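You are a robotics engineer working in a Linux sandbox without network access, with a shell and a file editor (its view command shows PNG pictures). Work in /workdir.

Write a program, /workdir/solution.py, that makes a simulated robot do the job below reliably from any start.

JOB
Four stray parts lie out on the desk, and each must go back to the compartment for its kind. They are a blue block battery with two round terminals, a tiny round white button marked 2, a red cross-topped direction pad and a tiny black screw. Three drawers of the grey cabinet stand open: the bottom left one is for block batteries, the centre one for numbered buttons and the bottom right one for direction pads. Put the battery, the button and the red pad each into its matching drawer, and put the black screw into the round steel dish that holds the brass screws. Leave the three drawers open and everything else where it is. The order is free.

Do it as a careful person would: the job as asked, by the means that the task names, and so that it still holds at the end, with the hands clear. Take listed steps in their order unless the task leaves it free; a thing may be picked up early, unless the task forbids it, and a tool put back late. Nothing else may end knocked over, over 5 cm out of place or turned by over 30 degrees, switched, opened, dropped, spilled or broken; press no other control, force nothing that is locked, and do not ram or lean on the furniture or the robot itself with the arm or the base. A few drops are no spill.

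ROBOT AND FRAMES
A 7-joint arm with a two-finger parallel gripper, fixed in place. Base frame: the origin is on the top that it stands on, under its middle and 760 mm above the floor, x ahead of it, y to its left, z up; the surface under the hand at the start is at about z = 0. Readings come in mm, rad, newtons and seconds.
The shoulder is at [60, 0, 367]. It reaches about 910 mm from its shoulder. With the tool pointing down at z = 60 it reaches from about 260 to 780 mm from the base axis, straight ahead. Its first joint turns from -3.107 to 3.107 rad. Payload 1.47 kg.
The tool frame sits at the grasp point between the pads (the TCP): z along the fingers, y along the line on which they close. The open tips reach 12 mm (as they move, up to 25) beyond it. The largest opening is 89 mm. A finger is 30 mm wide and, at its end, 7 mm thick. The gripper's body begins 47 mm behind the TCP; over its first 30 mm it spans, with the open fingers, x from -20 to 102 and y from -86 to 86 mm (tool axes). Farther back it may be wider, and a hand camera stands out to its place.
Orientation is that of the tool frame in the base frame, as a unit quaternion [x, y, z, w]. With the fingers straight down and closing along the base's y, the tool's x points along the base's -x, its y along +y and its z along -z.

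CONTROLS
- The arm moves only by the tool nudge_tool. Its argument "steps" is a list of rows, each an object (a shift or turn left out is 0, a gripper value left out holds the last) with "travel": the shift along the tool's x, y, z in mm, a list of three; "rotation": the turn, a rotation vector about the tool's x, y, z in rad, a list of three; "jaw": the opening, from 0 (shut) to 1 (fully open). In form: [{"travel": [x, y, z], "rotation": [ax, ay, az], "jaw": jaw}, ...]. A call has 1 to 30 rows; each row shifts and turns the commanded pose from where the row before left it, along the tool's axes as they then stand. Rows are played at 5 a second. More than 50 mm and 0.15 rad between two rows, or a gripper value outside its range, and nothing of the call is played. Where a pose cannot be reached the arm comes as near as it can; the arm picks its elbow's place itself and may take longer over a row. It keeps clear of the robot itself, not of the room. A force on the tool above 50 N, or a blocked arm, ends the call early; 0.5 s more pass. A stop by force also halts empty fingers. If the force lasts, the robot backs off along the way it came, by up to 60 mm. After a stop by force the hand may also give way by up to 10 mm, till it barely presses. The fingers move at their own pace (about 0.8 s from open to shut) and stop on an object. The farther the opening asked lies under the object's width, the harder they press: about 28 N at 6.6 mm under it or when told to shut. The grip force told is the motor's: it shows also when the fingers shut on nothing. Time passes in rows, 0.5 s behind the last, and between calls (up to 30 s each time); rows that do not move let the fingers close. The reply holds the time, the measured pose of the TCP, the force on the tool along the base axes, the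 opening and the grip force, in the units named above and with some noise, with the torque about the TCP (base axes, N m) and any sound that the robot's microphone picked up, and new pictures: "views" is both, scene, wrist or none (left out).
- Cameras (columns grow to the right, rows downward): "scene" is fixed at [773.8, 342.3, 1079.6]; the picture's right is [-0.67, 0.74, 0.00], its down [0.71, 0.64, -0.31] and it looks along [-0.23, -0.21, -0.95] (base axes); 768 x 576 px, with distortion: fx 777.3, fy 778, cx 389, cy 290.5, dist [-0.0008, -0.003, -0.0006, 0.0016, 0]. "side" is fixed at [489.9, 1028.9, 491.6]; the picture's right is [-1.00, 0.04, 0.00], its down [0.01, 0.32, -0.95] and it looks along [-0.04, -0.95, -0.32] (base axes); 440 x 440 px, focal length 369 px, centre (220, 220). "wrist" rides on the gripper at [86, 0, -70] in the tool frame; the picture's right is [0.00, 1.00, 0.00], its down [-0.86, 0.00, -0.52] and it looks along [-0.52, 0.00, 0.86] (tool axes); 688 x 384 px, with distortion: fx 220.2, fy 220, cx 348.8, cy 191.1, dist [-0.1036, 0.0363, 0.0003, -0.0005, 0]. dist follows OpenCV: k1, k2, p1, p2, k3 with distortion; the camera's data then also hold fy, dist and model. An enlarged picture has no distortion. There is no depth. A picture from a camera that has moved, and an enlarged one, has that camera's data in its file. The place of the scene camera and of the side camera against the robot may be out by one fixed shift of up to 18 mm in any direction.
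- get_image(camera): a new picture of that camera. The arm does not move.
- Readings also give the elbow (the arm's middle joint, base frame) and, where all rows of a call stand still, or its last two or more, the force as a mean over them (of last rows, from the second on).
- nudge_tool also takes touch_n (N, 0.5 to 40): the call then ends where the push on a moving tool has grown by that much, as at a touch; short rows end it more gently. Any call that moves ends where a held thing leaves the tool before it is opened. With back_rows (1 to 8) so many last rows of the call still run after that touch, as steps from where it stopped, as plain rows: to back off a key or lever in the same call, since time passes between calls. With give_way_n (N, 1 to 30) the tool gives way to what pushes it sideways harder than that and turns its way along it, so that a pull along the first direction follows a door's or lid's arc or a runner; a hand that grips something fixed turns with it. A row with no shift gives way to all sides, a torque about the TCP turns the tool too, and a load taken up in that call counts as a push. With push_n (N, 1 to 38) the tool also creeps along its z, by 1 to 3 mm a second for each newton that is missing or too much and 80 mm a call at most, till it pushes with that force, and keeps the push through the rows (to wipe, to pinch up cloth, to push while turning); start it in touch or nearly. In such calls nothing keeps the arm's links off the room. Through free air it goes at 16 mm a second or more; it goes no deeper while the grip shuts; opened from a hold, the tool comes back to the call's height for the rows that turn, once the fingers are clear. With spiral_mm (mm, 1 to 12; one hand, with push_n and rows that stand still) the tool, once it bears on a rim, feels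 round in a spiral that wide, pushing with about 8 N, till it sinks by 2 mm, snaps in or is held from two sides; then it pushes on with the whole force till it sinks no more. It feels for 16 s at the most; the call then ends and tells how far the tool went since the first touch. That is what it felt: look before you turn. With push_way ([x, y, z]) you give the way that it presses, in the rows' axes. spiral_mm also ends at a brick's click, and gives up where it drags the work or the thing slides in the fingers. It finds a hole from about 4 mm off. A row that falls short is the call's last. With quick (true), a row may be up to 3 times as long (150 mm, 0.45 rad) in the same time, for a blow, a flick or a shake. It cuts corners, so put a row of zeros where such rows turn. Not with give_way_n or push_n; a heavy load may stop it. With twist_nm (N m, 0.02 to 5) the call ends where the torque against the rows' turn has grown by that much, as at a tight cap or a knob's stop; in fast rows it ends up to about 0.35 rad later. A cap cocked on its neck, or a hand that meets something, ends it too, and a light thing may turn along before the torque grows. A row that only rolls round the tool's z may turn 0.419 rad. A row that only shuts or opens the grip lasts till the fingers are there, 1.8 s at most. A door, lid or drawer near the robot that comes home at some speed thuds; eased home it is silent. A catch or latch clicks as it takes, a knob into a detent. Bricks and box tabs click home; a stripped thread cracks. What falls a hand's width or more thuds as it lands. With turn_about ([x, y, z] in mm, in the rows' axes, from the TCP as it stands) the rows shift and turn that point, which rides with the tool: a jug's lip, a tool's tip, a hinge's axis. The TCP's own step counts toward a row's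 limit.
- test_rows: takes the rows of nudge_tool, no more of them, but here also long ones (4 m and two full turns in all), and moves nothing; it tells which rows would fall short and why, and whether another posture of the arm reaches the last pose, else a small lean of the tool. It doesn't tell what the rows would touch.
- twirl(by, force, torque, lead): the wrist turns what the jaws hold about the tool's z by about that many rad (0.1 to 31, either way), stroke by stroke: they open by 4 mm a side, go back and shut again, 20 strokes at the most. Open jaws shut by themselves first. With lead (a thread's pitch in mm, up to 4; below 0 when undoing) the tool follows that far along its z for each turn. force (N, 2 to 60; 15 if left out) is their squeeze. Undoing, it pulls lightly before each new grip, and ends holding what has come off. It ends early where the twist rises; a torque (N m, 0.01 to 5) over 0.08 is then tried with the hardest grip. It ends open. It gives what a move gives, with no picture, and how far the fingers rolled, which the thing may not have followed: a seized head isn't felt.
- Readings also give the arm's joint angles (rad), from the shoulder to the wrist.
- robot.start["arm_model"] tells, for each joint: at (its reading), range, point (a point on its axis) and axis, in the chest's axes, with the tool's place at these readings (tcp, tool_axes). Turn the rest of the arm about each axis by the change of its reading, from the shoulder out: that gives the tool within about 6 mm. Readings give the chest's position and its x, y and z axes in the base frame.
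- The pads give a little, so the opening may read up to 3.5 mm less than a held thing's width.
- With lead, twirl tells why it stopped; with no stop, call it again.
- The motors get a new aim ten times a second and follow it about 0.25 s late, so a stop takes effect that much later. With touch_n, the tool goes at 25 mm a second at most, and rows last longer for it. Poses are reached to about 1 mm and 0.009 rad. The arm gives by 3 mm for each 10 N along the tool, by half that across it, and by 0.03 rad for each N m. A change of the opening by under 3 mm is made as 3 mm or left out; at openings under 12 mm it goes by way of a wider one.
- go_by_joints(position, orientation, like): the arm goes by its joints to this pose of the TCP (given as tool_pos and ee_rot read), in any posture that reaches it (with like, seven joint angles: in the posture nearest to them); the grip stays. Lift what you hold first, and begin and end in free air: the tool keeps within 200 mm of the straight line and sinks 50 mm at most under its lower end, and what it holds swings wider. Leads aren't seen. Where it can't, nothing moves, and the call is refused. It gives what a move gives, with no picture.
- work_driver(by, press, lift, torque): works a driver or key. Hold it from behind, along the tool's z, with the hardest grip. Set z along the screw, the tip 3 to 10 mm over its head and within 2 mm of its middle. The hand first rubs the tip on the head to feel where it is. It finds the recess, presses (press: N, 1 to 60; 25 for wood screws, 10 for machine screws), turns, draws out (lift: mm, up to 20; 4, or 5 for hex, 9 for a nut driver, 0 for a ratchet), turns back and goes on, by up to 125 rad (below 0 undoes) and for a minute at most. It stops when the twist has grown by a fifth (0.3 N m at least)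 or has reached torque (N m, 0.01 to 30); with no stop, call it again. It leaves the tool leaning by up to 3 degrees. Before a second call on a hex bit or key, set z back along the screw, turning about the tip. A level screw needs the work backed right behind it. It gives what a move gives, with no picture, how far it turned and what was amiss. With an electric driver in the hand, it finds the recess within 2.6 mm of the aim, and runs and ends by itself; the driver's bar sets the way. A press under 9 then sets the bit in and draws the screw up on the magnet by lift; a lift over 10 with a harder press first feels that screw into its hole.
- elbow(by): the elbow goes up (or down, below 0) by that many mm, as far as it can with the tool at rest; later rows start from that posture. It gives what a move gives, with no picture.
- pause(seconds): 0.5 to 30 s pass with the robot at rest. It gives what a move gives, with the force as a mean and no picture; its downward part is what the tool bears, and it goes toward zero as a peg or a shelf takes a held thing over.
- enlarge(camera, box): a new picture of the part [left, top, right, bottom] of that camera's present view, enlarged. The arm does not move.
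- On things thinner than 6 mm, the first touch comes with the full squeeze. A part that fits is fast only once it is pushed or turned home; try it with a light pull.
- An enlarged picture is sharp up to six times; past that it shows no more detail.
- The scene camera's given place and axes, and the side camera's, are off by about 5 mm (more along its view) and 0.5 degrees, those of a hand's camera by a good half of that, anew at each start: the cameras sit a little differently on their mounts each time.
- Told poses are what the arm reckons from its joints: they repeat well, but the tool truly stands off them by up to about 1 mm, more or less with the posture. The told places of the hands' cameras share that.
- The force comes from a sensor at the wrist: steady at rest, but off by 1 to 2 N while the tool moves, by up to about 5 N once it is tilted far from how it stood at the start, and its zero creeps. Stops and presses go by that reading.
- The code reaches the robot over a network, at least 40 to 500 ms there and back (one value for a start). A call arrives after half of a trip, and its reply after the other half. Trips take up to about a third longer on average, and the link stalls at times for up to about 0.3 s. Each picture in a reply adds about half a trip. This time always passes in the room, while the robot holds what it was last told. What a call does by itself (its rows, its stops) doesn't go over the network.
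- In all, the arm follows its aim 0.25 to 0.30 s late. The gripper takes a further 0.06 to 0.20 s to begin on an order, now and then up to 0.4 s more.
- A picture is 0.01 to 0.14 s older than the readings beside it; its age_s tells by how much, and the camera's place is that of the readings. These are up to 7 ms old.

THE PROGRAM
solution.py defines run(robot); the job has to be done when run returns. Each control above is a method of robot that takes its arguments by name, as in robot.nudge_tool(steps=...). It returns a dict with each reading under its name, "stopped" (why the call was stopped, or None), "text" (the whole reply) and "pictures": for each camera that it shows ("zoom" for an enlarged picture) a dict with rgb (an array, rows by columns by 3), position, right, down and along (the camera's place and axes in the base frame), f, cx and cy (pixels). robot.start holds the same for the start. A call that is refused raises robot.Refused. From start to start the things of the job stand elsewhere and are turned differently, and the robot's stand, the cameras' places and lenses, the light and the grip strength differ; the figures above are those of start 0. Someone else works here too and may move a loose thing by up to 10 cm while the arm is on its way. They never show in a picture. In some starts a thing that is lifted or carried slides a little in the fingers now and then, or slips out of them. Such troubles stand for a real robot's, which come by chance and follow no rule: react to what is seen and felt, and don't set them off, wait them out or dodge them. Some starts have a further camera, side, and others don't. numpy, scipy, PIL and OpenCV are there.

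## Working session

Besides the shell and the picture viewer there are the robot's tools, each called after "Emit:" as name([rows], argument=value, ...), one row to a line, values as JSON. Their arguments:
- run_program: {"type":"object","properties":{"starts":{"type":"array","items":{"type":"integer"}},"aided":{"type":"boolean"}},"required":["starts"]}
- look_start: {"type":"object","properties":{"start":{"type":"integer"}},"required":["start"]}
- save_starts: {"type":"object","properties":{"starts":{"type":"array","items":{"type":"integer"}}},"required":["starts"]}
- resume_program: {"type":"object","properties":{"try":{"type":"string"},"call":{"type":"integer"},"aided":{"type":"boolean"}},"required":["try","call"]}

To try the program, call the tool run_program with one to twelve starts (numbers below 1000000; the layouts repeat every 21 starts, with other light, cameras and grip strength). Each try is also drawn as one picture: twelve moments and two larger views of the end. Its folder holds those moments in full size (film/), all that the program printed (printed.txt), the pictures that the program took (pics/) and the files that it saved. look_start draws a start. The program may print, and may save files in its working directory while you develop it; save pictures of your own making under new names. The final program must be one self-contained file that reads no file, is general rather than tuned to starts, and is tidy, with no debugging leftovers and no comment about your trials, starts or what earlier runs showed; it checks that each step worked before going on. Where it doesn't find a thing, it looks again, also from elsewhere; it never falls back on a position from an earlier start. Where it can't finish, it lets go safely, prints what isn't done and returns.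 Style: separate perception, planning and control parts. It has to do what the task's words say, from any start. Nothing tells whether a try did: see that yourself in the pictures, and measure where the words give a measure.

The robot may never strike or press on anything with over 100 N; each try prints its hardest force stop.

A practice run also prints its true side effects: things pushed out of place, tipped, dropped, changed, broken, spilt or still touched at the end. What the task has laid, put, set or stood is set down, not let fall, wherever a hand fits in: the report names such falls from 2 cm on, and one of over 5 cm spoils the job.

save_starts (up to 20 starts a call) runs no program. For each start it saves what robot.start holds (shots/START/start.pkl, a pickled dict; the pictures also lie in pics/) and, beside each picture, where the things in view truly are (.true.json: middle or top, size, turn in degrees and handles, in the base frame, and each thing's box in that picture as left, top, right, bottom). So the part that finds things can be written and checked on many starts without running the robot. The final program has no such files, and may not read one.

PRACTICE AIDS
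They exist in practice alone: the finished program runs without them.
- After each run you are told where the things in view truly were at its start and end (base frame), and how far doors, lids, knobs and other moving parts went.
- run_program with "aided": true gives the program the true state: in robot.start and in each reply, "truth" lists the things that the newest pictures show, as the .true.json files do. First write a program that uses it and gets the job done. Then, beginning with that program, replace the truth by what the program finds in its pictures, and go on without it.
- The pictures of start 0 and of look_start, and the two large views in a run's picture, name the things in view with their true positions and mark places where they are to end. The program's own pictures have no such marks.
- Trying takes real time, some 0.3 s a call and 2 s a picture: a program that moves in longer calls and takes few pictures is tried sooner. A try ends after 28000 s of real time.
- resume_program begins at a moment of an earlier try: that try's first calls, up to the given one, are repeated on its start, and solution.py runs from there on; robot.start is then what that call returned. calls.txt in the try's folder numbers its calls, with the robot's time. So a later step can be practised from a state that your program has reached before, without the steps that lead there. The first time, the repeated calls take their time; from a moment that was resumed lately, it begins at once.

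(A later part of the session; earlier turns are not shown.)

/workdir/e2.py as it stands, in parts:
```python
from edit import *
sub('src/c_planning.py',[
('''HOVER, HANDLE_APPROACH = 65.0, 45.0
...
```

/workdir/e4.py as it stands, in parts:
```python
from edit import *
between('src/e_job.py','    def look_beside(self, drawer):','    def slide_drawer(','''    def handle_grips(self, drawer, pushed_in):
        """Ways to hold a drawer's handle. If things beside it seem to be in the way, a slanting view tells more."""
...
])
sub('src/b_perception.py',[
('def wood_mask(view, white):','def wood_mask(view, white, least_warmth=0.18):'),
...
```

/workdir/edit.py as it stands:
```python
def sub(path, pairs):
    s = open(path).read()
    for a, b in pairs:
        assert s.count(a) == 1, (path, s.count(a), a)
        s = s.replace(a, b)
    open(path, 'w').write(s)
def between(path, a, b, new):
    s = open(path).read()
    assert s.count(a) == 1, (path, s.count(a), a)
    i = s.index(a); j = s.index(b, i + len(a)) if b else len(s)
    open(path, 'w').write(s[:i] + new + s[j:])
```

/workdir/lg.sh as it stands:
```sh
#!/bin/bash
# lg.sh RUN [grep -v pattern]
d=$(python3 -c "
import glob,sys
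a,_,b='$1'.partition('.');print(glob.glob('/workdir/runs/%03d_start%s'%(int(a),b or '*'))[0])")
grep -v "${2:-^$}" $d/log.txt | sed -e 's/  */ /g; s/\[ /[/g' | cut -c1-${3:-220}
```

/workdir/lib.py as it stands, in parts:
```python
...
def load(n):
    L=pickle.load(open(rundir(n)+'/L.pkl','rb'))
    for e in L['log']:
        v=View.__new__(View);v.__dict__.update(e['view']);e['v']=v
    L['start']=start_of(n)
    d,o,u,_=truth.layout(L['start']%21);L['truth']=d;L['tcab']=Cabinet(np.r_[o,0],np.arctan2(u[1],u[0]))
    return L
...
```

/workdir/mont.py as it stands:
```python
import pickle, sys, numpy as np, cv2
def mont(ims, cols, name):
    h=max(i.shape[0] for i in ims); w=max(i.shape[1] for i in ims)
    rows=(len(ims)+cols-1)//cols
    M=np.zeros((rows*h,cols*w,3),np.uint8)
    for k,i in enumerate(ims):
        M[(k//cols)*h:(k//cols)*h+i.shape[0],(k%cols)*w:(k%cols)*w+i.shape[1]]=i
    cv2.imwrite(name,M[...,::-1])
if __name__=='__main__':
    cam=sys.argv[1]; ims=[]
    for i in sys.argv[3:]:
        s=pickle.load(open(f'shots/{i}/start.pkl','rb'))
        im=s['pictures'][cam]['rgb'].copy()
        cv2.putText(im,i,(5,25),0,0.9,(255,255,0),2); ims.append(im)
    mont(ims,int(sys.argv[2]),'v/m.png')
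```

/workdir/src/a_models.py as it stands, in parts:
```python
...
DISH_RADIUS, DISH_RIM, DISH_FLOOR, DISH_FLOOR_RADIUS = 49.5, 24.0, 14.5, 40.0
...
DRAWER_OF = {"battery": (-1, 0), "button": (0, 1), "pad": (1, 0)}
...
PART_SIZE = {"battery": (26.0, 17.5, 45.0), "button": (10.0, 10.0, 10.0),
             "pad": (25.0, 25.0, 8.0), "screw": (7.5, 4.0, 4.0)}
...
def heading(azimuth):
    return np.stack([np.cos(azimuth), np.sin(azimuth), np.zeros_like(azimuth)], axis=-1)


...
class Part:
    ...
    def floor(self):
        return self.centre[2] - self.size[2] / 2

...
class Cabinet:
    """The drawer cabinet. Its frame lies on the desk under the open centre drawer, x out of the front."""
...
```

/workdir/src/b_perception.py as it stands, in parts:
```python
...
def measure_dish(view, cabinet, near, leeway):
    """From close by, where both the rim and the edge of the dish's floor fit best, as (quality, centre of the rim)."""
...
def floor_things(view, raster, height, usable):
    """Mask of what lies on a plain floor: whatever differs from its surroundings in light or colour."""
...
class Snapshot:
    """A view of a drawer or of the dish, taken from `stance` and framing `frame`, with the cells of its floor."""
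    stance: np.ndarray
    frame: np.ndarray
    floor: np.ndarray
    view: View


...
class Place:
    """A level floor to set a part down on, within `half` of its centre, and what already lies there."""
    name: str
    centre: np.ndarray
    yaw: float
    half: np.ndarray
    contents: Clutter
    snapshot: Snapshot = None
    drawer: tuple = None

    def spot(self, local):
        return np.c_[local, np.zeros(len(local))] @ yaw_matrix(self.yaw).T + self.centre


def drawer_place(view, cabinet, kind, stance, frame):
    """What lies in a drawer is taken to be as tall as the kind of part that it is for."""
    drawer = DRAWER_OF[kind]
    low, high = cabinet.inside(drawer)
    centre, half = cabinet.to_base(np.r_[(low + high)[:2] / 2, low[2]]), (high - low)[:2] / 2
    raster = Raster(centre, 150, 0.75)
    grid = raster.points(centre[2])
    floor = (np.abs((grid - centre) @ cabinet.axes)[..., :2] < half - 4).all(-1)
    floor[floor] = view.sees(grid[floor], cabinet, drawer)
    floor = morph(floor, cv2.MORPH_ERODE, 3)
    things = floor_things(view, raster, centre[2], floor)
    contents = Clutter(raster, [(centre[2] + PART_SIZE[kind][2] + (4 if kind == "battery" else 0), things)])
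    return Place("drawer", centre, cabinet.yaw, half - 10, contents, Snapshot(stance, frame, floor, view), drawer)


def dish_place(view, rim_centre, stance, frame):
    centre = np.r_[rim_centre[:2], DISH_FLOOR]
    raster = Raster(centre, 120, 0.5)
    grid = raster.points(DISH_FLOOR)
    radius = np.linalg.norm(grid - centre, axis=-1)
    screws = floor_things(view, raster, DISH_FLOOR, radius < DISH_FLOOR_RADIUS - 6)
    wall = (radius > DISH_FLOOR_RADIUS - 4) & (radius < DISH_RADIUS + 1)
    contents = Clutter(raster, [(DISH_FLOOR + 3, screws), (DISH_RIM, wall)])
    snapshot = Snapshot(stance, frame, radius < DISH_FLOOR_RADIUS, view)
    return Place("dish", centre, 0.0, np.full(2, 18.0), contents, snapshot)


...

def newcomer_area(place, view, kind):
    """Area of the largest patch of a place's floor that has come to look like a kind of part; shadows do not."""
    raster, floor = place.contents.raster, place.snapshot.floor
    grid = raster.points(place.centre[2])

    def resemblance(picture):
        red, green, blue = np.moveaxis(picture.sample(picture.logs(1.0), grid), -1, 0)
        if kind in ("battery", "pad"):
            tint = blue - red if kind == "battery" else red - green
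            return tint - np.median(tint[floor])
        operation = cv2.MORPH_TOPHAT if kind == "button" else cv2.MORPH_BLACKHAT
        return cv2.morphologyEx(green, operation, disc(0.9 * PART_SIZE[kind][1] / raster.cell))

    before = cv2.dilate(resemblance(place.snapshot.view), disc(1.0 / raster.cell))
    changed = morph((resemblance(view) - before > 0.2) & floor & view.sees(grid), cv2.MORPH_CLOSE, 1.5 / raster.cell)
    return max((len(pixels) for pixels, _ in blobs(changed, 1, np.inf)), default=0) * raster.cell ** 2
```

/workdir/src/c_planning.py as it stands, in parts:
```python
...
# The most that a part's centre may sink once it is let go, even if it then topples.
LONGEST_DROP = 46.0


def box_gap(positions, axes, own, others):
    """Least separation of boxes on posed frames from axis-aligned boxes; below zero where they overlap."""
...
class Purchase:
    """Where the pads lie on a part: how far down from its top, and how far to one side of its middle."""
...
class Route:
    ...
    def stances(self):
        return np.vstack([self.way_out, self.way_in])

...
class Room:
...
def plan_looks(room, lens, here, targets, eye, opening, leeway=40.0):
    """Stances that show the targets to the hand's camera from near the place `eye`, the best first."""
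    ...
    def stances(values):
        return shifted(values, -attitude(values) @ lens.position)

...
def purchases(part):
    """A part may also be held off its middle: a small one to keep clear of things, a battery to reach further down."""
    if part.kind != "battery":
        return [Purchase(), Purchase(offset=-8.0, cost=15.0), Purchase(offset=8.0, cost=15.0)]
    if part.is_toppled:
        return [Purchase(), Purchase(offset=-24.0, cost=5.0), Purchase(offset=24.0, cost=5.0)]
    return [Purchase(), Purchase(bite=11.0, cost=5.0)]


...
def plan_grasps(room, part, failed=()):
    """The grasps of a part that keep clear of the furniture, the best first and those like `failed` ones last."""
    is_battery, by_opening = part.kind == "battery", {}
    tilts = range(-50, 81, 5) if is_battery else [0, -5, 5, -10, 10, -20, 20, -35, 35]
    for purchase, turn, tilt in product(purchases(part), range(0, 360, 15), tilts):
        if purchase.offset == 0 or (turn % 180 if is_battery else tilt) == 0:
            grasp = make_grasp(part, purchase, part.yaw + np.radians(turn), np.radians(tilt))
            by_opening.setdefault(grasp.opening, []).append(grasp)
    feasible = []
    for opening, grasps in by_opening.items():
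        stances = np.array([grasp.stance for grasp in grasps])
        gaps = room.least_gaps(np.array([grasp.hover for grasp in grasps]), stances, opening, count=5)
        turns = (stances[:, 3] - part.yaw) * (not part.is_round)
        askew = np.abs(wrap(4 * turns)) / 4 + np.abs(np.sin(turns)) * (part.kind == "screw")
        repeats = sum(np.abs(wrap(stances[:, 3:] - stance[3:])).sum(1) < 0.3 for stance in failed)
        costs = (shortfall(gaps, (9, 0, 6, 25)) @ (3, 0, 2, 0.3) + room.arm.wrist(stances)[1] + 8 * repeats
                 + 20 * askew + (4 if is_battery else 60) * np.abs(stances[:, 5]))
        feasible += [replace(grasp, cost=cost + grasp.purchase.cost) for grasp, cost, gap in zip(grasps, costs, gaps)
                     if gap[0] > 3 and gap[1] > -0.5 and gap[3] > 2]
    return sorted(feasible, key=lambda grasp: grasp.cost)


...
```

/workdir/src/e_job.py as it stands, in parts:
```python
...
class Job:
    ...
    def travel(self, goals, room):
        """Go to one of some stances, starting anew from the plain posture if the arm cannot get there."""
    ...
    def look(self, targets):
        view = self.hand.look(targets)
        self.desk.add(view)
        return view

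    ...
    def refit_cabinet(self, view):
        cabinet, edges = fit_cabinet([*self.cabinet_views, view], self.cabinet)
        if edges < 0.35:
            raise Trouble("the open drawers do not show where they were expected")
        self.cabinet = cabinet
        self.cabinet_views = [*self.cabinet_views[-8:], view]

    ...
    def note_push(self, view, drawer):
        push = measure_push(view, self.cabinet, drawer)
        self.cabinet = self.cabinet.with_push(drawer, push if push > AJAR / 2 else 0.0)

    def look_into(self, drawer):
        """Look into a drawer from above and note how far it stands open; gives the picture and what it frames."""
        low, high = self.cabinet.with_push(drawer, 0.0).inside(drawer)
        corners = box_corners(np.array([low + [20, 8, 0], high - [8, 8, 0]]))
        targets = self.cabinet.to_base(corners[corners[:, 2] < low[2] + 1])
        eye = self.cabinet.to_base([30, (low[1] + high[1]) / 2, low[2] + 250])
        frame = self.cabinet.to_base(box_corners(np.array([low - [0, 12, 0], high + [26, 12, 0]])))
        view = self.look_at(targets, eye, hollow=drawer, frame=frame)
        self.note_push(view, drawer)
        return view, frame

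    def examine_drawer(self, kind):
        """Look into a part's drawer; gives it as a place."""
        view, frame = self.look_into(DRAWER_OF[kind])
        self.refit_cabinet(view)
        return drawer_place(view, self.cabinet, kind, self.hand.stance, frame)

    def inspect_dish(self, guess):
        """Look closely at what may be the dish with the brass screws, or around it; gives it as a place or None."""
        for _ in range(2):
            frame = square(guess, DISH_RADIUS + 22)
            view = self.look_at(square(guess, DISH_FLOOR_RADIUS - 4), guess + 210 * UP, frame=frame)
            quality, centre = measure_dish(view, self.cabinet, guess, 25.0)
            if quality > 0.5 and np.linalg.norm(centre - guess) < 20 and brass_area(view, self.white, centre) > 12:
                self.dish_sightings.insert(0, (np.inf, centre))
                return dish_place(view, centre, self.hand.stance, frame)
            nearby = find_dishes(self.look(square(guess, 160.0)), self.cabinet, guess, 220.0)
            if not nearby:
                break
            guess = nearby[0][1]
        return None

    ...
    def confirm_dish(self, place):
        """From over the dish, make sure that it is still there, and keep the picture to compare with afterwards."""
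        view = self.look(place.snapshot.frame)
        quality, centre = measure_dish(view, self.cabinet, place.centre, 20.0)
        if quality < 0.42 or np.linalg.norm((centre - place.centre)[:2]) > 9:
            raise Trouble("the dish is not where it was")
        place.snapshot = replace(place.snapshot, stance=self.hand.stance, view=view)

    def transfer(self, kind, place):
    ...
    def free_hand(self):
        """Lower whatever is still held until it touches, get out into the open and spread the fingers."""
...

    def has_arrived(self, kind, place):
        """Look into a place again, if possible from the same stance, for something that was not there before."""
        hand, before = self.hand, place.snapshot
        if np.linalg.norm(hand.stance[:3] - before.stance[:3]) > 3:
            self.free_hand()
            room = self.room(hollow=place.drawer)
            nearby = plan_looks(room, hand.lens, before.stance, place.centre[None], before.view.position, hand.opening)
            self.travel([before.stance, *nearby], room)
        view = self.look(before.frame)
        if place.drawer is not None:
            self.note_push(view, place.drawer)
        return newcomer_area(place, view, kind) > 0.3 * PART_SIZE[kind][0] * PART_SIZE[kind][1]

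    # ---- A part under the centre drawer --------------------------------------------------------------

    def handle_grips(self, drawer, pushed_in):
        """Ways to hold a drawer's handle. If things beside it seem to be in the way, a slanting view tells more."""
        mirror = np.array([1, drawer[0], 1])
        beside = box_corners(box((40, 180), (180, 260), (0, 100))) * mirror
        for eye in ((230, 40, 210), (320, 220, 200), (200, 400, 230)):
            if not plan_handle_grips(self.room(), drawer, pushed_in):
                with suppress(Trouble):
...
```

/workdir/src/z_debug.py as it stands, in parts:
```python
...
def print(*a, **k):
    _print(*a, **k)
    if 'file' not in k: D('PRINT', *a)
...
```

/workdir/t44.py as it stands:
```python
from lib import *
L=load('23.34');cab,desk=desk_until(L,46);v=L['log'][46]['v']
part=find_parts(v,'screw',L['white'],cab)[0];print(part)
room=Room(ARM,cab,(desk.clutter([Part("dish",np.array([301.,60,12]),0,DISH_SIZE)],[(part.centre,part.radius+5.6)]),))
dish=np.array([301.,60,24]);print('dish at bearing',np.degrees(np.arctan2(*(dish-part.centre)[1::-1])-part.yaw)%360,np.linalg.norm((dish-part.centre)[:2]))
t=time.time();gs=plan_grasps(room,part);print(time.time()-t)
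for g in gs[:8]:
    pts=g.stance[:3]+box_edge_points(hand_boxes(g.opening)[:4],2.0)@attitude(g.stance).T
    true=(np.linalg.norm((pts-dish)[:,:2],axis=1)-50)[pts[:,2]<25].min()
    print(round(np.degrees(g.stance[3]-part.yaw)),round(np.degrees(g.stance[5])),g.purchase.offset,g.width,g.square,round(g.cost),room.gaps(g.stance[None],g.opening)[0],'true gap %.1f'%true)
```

```bash
cd /workdir && ./lg.sh 23.17 | sed -n '/pad: put/,$p' | cut -c1-190 | grep -v '^ *#.* nudge [0-9]* \[.*w 88\|test_rows\|straighten\|brass\|go_by' | head -60; echo; ./lg.sh 23.32 '^    #' | sed -n '/pad: put/,$p' | cut -c1-140 | grep 'dish'
```

```text
PRINT pad: put away
LOOK 28 inspect_dish f 374 eye [351. 369. 236.] [63. 24. 11.]
 measure_dish [0.71, [210.8 -118.4 24. ]] 0.1s
LOOK 29 inspect f 694 eye [133. 319. 202.] [37. 1. -4.]
 find_parts [Part(screw [262.1 -340.8] yaw 139 h 4 q 1.00)] 0.0s
 plan_transfer [Rel(b19 o0 w 4 gtilt 5 gcost 15 at [349. 374. 23.] [-249. -1. 11.] drop 7 h 6 sink 3 cost 22), Route([[79, 392, 140], [85, 381, 195], [122, 311, 146], [128, 321, 91]]), Route
 #164 nudge 1 [78.5 391.5 140.3] w 19.4 F [0.1 -0.1 -0.1] q [-1.4 0.2 0.2 2.5 -0.2 0.5 -1.7] 
 #165 nudge 5 [84.6 380.9 195.4] w 19.4 F [0. -0.2 -0.3] q [-1.4 0. 0.2 2.4 -0.1 0.7 -1.7] 
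 #166 nudge 19 [121.8 311.3 144.7] w 19.4 F [0. -0.3 0.1] q [-1.3 0.1 0.3 2.5 -0. 0.4 -0.3] 
 #167 nudge 5 [128.7 320.6 91.1] w 19.4 F [0.2 -0.1 0.3] q [-1.3 0.3 0.2 2.6 -0.1 0.2 -0.2] 
LOOK 30 look_again f 1104 eye [78. 261. 166.] [-41. -0. 5.]
 find_parts [Part(screw [264.4 -340.7] yaw 139 h 4 q 1.00)] 0.1s
 look_again Part(screw [264.4 -340.7] yaw 139 h 4 q 1.00) 0.1s
 #169 nudge 10 4.0 [124.3 315.7 32.9] w 19.4 F [0.1 -0.4 0.3] q [-1.2 0.5 0.1 2.5 -0.2 0.1 -0.2] 
 #170 nudge 10 2.5 [124.2 315.8 26.5] w 19.4 F [0. -0.1 0.5] q [-1.2 0.5 0.1 2.5 -0.2 0. -0.2] stopped in row 9: the force on the tool changed by as much as was asked; the commanded pos 
 #171 nudge 6 [124. 315.7 26.4] w 19.4 F [-0.7 1.1 5.4] q [-1.2 0.5 0.1 2.5 -0.2 0. -0.2] 
 #172 nudge 1 [122.2 314.8 28.2] w 0.0 F [-0.7 -0.2 9. ] q [-1.2 0.5 0.1 2.5 -0.2 0. -0.2] 
 #173 nudge 1 [122.4 315. 28.3] w 20.2 F [0.1 -0.2 0.1] q [-1.2 0.5 0.1 2.5 -0.2 0. -0.2] 
 #174 nudge 7 [130.7 321.3 87.4] w 20.2 F [0.1 -0.5 0.2] q [-1.3 0.3 0.2 2.6 -0.1 0.2 -0.2] 
PRINT screw: the fingers closed to 0.0 mm instead of 4 mm
 #175 nudge 6 [136.4 310.5 142.4] w 20.2 F [-0.1 -0.3 0.2] q [-1.3 0.1 0.3 2.6 0. 0.4 -0.3] 
LOOK 31 inspect_dish f 376 eye [357. 371. 229.] [68. 25. 10.]
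 measure_dish [0.73, [210.3 -118.9 24. ]] 0.1s
LOOK 32 inspect f 704 eye [133. 314. 204.] [51. -1. -4.]
 find_parts [Part(screw [261.2 -340.6] yaw 135 h 4 q 1.00)] 0.0s
 plan_transfer [Rel(b19 o0 w 4 gtilt -5 gcost 31 at [347. 374. 21.] [-71. 0. -27.] drop 5 h 3 sink 3 cost 38), Route([[60, 371, 144], [117, 322, 158], [117, 322, 146], [129, 322, 91]]), Rout
 #187 nudge 1 [60.2 370.6 143.9] w 20.5 F [0. 0. 0.] q [-0.3 0.3 -0.8 2.4 0.3 0.5 -2.3] 
 #188 nudge 29 [88.2 346.9 149.9] w 20.5 F [0.3 -0.7 0.2] q [0.1 0.6 -1.2 2.3 0.8 0.9 -0.3] 
 #189 nudge 29 [116.9 321.9 157.7] w 20.5 F [0.2 -0.4 -0.1] q [0.4 0.9 -1.5 2.4 1.2 1. 1.8] 
 #190 nudge 3 [116.9 321.7 145.9] w 20.5 F [0.2 -0.2 0. ] q [0.4 0.9 -1.5 2.4 1.3 1. 1.8] 
 #191 nudge 5 [128.4 321.9 90.9] w 20.5 F [-0.1 -0.3 0.3] q [0.3 1. -1.3 2.4 1.4 0.9 1.8] 
LOOK 33 look_again f 1082 eye [184. 397. 150.] [-215. 0. -5.]
 find_parts [Part(screw [261.8 -342.7] yaw 133 h 4 q 1.00)] 0.1s
 look_again Part(screw [261.8 -342.7] yaw 133 h 4 q 1.00) 0.1s
 #193 nudge 10 4.0 [124.6 316.7 32.9] w 20.5 F [0.2 -0.3 0.3] q [0.2 1.1 -1.1 2.4 1.6 0.9 1.7] 
 #194 nudge 10 2.5 [124.9 316.3 26.4] w 20.5 F [-0.3 -0.1 0.6] q [0.2 1.1 -1.1 2.4 1.6 0.9 1.7] stopped in row 9: the force on the tool changed by as much as was asked; the commanded pos 
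 #195 nudge 6 [124.7 316.2 26.3] w 20.5 F [0.1 1.2 5.3] q [0.2 1.1 -1.1 2.4 1.6 0.9 1.7] 
 #196 nudge 1 [123.2 316.1 28.2] w 0.0 F [0.3 0.2 9. ] q [0.2 1.1 -1.1 2.4 1.6 0.9 1.7] 
 #197 nudge 1 [123.1 316.1 28.5] w 20.2 F [0. -0.5 0.2] q [0.2 1.1 -1.1 2.4 1.6 0.9 1.7] 
 #198 nudge 7 [129.7 322.4 87. ] w 20.2 F [0.2 0. 0.1] q [0.3 1. -1.3 2.4 1.5 0.9 1.7] 
PRINT screw: the fingers closed to 0.0 mm instead of 4 mm
 #199 nudge 3 [129.9 322. 99.1] w 20.2 F [0. -0.2 0.2] q [0.4 0.9 -1.3 2.5 1.4 0.9 1.8] 
LOOK 34 inspect_dish f 382 eye [353. 373. 233.] [67. 26. 10.]
 measure_dish [0.74, [210.8 -118.4 24. ]] 0.1s
LOOK 35 inspect f 724 eye [137. 318. 202.] [33. -0. -5.]
 find_parts [Part(screw [258. -343.8] yaw 138 h 4 q 1.00)] 0.0s
 plan_transfer [Rel(b19 o0 w 4 gtilt -5 gcost 23 at [351. 375. 22.] [-74. -0. -20.] drop 5 h 4 sink 3 cost 29), Route([[347, 166, 390], [122, 318, 146], [128, 328, 91]]), Route([[132, 332, 2
 #215 nudge 1 [346.7 165.5 389.9] w 20.2 F [0.2 -0.1 0.2] q [-0.2 -0.3 -0.1 2.2 -0. 1.3 0. ] 
 #216 nudge 16 [122.7 317.2 145.7] w 20.2 F [0.3 -0.3 0.4] q [-0.6 0.2 -0.5 2.4 0.1 0.6 -0.4] 
 #217 nudge 5 [127.9 329.2 90.3] w 20.2 F [0.1 -0.5 0.3] q [-0.6 0.3 -0.4 2.4 0.2 0.5 -0.5] 
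LOOK 36 look_again f 1062 eye [67. 262. 150.] [-42. 0. -5.]
 find_parts [Part(screw [260.1 -344.4] yaw 137 h 4 q 1.00)] 0.1s
 look_again Part(screw [260.1 -344.4] yaw 137 h 4 q 1.00) 0.2s
 #219 nudge 10 4.0 [130.7 330.9 33.1] w 20.2 F [0.2 -0.5 0.2] q [-0.7 0.5 -0.3 2.4 0.4 0.3 -0.5] 
 #220 nudge 11 2.5 [131.5 330.9 26.5] w 20.2 F [0.1 -0.4 0.5] q [-0.7 0.5 -0.3 2.4 0.4 0.3 -0.6] stopped in row 9: the force on the tool changed by as much as was asked; the commanded pos 
 #221 nudge 6 [131.5 330.9 26.5] w 20.2 F [-1.1 1.8 6. ] q [-0.7 0.5 -0.3 2.4 0.4 0.3 -0.6] 
 #222 nudge 1 [130.7 331.4 25.8] w 3.6 F [0.1 0.5 5.6] q [-0.7 0.5 -0.3 2.4 0.4 0.3 -0.6] 
 #223 nudge 5 [129.3 328.8 58.9] w 3.6 F [0.1 -0.4 0.2] q [-0.7 0.4 -0.3 2.4 0.3 0.4 -0.5] 
 #224 nudge 13 [288.6 329.9 60.9] w 3.6 F [0.1 -0.4 0.1] q [-0.4 0.2 -0.3 2.9 0.3 0.2 -0.2] 
 #225 nudge 27 [350.8 377.3 96.4] w 3.6 F [0.2 -0.1 0.2] q [-0.2 -0.1 -0.4 3. -0.6 0.6 -0.3] 

LOOK 24 inspect_dish f 368 eye [474. 412. 241.] [-146. -28. 12.]
 measure_dish [0.80, [184.4 -105.2 24. ]] 0.1s
LOOK 27 confirm_dish f 413 eye [429. 463. 185.] [-173. -4. 14.]
 measure_dish [0.34, [185.9 -104.7 24. ]] 0.1s
PRINT screw: the dish is not where it was
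LOOK 28 inspect_dish f 381 eye [473. 416. 243.] [-148. -28. 10.]
 measure_dish [0.81, [182.9 -105.7 24. ]] 0.1s
LOOK 31 confirm_dish f 354 eye [507. 323. 147.] [-29. 0. -12.]
 measure_dish [0.78, [185.4 -108.2 24. ]] 0.1s
```

```bash
cd /workdir && python3 lib.py 23.32 24 27 && grep -h -A1 'dish_in_place\|confirm_dish' runs/0{19,2}*/log.txt | grep measure_dish | awk '{print $2}' | tr -d '[,' | sort | tr '\n' ' '
```

```text
0.34 0.63 0.63 0.63 0.64 0.66 0.66 0.68 0.68 0.68 0.69 0.69 0.70 0.71 0.71 0.71 0.72 0.73 0.73 0.74 0.74 0.74 0.75 0.78 0.80 
```

View /workdir/v/m.png

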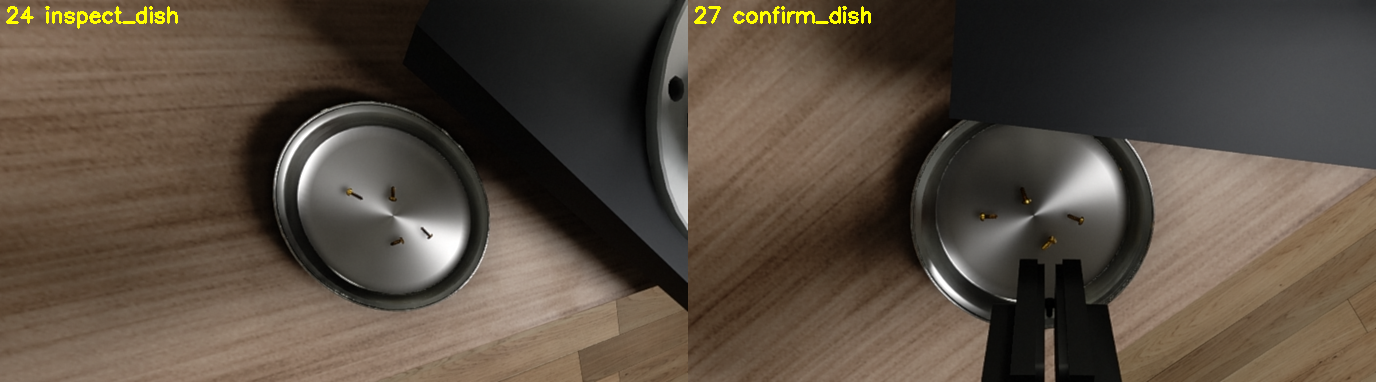

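```bash
cd /workdir && cat > t45.py <<'E'
from lib import *
import os
res=[];rng=np.random.default_rng(1)
for d in sorted(glob.glob('runs/02[123]*')):
    n=os.path.basename(d);key='%d.%s'%(int(n[:3]),n.split('start')[1]);L=load(key);c=np.r_[L['truth']['screw dish']['centre'][:2],24.]
    for e in L['log']:
        if e['tag'] in('confirm_dish','dish_in_place'):
            for k in range(14):
                off=rng.uniform(22,100);near=c+off*heading(rng.uniform(0,7))
                q,m=measure_dish(e['v'],Cabinet(*e['cab']),near,20.)
                res.append((q,np.linalg.norm((m-near)[:2]),off))
res=np.array(res);ok=res[res[:,1]<9];print(len(res),len(ok),np.sort(ok[:,0])[::-1][:8], np.sort(res[res[:,2]>30,0])[::-1][:8])
E
python3 t45.py; python3 - <<'E'
from edit import *
sub('src/c_planning.py',[
('''        return [Purchase(), Purchase(offset=-8.0, cost=15.0), Purchase(offset=8.0, cost=15.0)]
''','''        return [Purchase(), Purchase(offset=-8.0, cost=12.0), Purchase(offset=8.0, cost=12.0)]
'''),
('''+ 20 * askew + (4 if is_battery else 60) * np.abs(stances[:, 5]))''','''+ 20 * askew + TILT_COST[part.kind] * np.abs(stances[:, 5]))'''),
('''LONGEST_DROP = 46.0
''','''LONGEST_DROP = 46.0
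# How much a tilted grasp is shunned, per rad: tilted fingertips ride up over a thing as low as the screw.
TILT_COST = {"battery": 4.0, "button": 60.0, "pad": 60.0, "screw": 250.0}
'''),
])
sub('src/b_perception.py',[
('''    """A view of a drawer or of the dish, taken from `stance` and framing `frame`, with the cells of its floor."""
    stance: np.ndarray
    frame: np.ndarray
    floor: np.ndarray
    view: View
''','''    """A view, with the stance it was taken from and the points it frames, so that it can be taken again."""
    view: View
    stance: np.ndarray
    frame: np.ndarray
'''),
('''    """A level floor to set a part down on, within `half` of its centre, and what already lies there."""
''','''    """A level floor to set a part down on, within `half` of its centre, and what already lies there.

    `floor` marks its cells in the raster of the contents, and `snapshots` show it before the part came.
    """
'''),
('''    snapshot: Snapshot = None
''','''    floor: np.ndarray = None
    snapshots: list = None
'''),
('''def drawer_place(view, cabinet, kind, stance, frame):
    """What lies in a drawer is taken to be as tall as the kind of part that it is for."""
    drawer = DRAWER_OF[kind]
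''','''def drawer_place(snapshot, cabinet, kind):
    """What lies in a drawer is taken to be as tall as the kind of part that it is for."""
    drawer, view = DRAWER_OF[kind], snapshot.view
'''),
("contents, Snapshot(stance, frame, floor, view), drawer)","contents, floor, [snapshot], drawer)"),
("def dish_place(view, rim_centre, stance, frame):","def dish_place(snapshot, rim_centre):"),
("    screws = floor_things(view, raster,","    screws = floor_things(snapshot.view, raster,"),
('''    snapshot = Snapshot(stance, frame, radius < DISH_FLOOR_RADIUS, view)
    return Place("dish", centre, 0.0, np.full(2, 18.0), contents, snapshot)
''','''    return Place("dish", centre, 0.0, np.full(2, 18.0), contents, radius < DISH_FLOOR_RADIUS, [snapshot])
'''),
("def newcomer_area(place, view, kind):","def newcomer_area(place, earlier, view, kind):"),
("place.contents.raster, place.snapshot.floor","place.contents.raster, place.floor"),
("resemblance(place.snapshot.view)","resemblance(earlier)"),
])
sub('src/e_job.py',[
('''note how far it stands open; gives the picture and what it frames."""''','''note how far it stands open; gives the snapshot."""'''),
('''        self.note_push(view, drawer)
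        return view, frame
''','''        self.note_push(view, drawer)
        return Snapshot(view, self.hand.stance, frame)
'''),
('''        view, frame = self.look_into(DRAWER_OF[kind])
        self.refit_cabinet(view)
        return drawer_place(view, self.cabinet, kind, self.hand.stance, frame)
''','''        snapshot = self.look_into(DRAWER_OF[kind])
        self.refit_cabinet(snapshot.view)
        return drawer_place(snapshot, self.cabinet, kind)
'''),
("dish_place(view, centre, self.hand.stance, frame)","dish_place(Snapshot(view, self.hand.stance, frame), centre)"),
('''        view = self.look(place.snapshot.frame)
        quality, centre = measure_dish(view, self.cabinet, place.centre, 20.0)
        if quality < 0.42 or''','''        frame = place.snapshots[0].frame
        view = self.look(frame)
        quality, centre = measure_dish(view, self.cabinet, place.centre, 20.0)
        if quality < 0.28 or'''),
("        place.snapshot = replace(place.snapshot, stance=self.hand.stance, view=view)\n","        place.snapshots.insert(0, Snapshot(view, self.hand.stance, frame))\n"),
])
between('src/e_job.py','    def has_arrived(','    # ---- A part under','''    def retake(self, before, place):
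        """Take a snapshot of a place again, from the same stance or else from near it."""
        hand = self.hand
        if np.linalg.norm(hand.stance[:3] - before.stance[:3]) > 3:
            self.free_hand()
            room = self.room(hollow=place.drawer)
            nearby = plan_looks(room, hand.lens, before.stance, place.centre[None], before.view.position, hand.opening)
            self.travel([before.stance, *nearby], room)
        view = self.look(before.frame)
        if place.drawer is not None:
            self.note_push(view, place.drawer)
        return view

    def has_arrived(self, kind, place):
        """Look into a place again, for a part that was not there before."""
        least_area = 0.3 * PART_SIZE[kind][0] * PART_SIZE[kind][1]
        return any(newcomer_area(place, before.view, self.retake(before, place), kind) > least_area
                   for before in place.snapshots)

''')
E
python3 t44.py; grep -h -A1 'has_arrived' runs/02[234]*/log.txt | grep -A0 newcomer | awk '{print $2}' | sort -n | tr '\n' ' '
```

```text
266 14 [0.23 0.22 0.21 0.19 0.16 0.15 0.12 0.11] [0.48 0.48 0.42 0.42 0.41 0.4  0.4  0.4 ]
Part(kind='screw', centre=array([309.11,  -1.62,   2.  ]), yaw=np.float64(2.863426469141927), size=(7.5, 4.0, 4.0), quality=np.float64(0.8923260552542553))
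dish at bearing 293.4386939586617 62.154581181122055
0.2092146873474121
105 0 8.0 8 False 47 [97.87 -0.13  4.23  7.05] true gap 3.6
285 0 -8.0 8 False 47 [97.87 -0.13  4.23  7.05] true gap 3.6
120 0 8.0 8 False 53 [100.15  -0.13   2.61   7.57] true gap 4.0
300 0 -8.0 8 False 54 [100.15  -0.13   2.61   7.57] true gap 4.0
180 0 0.0 4.0 True 55 [100.3   -0.45 -18.69   7.04] true gap -16.8
285 -5 0.0 8 False 56 [97.93 -0.13  4.23  9.93] true gap 3.4
105 5 0.0 8 False 57 [97.93 -0.13  4.23  9.93] true gap 3.4
285 0 0.0 8 False 58 [98.   -0.13 -7.23  7.04] true gap -4.4
               0.00 1.50 3.75 16.75 20.25 20.25 20.50 20.75 20.75 21.75 22.00 22.25 22.25 22.75 23.25 24.50 
```

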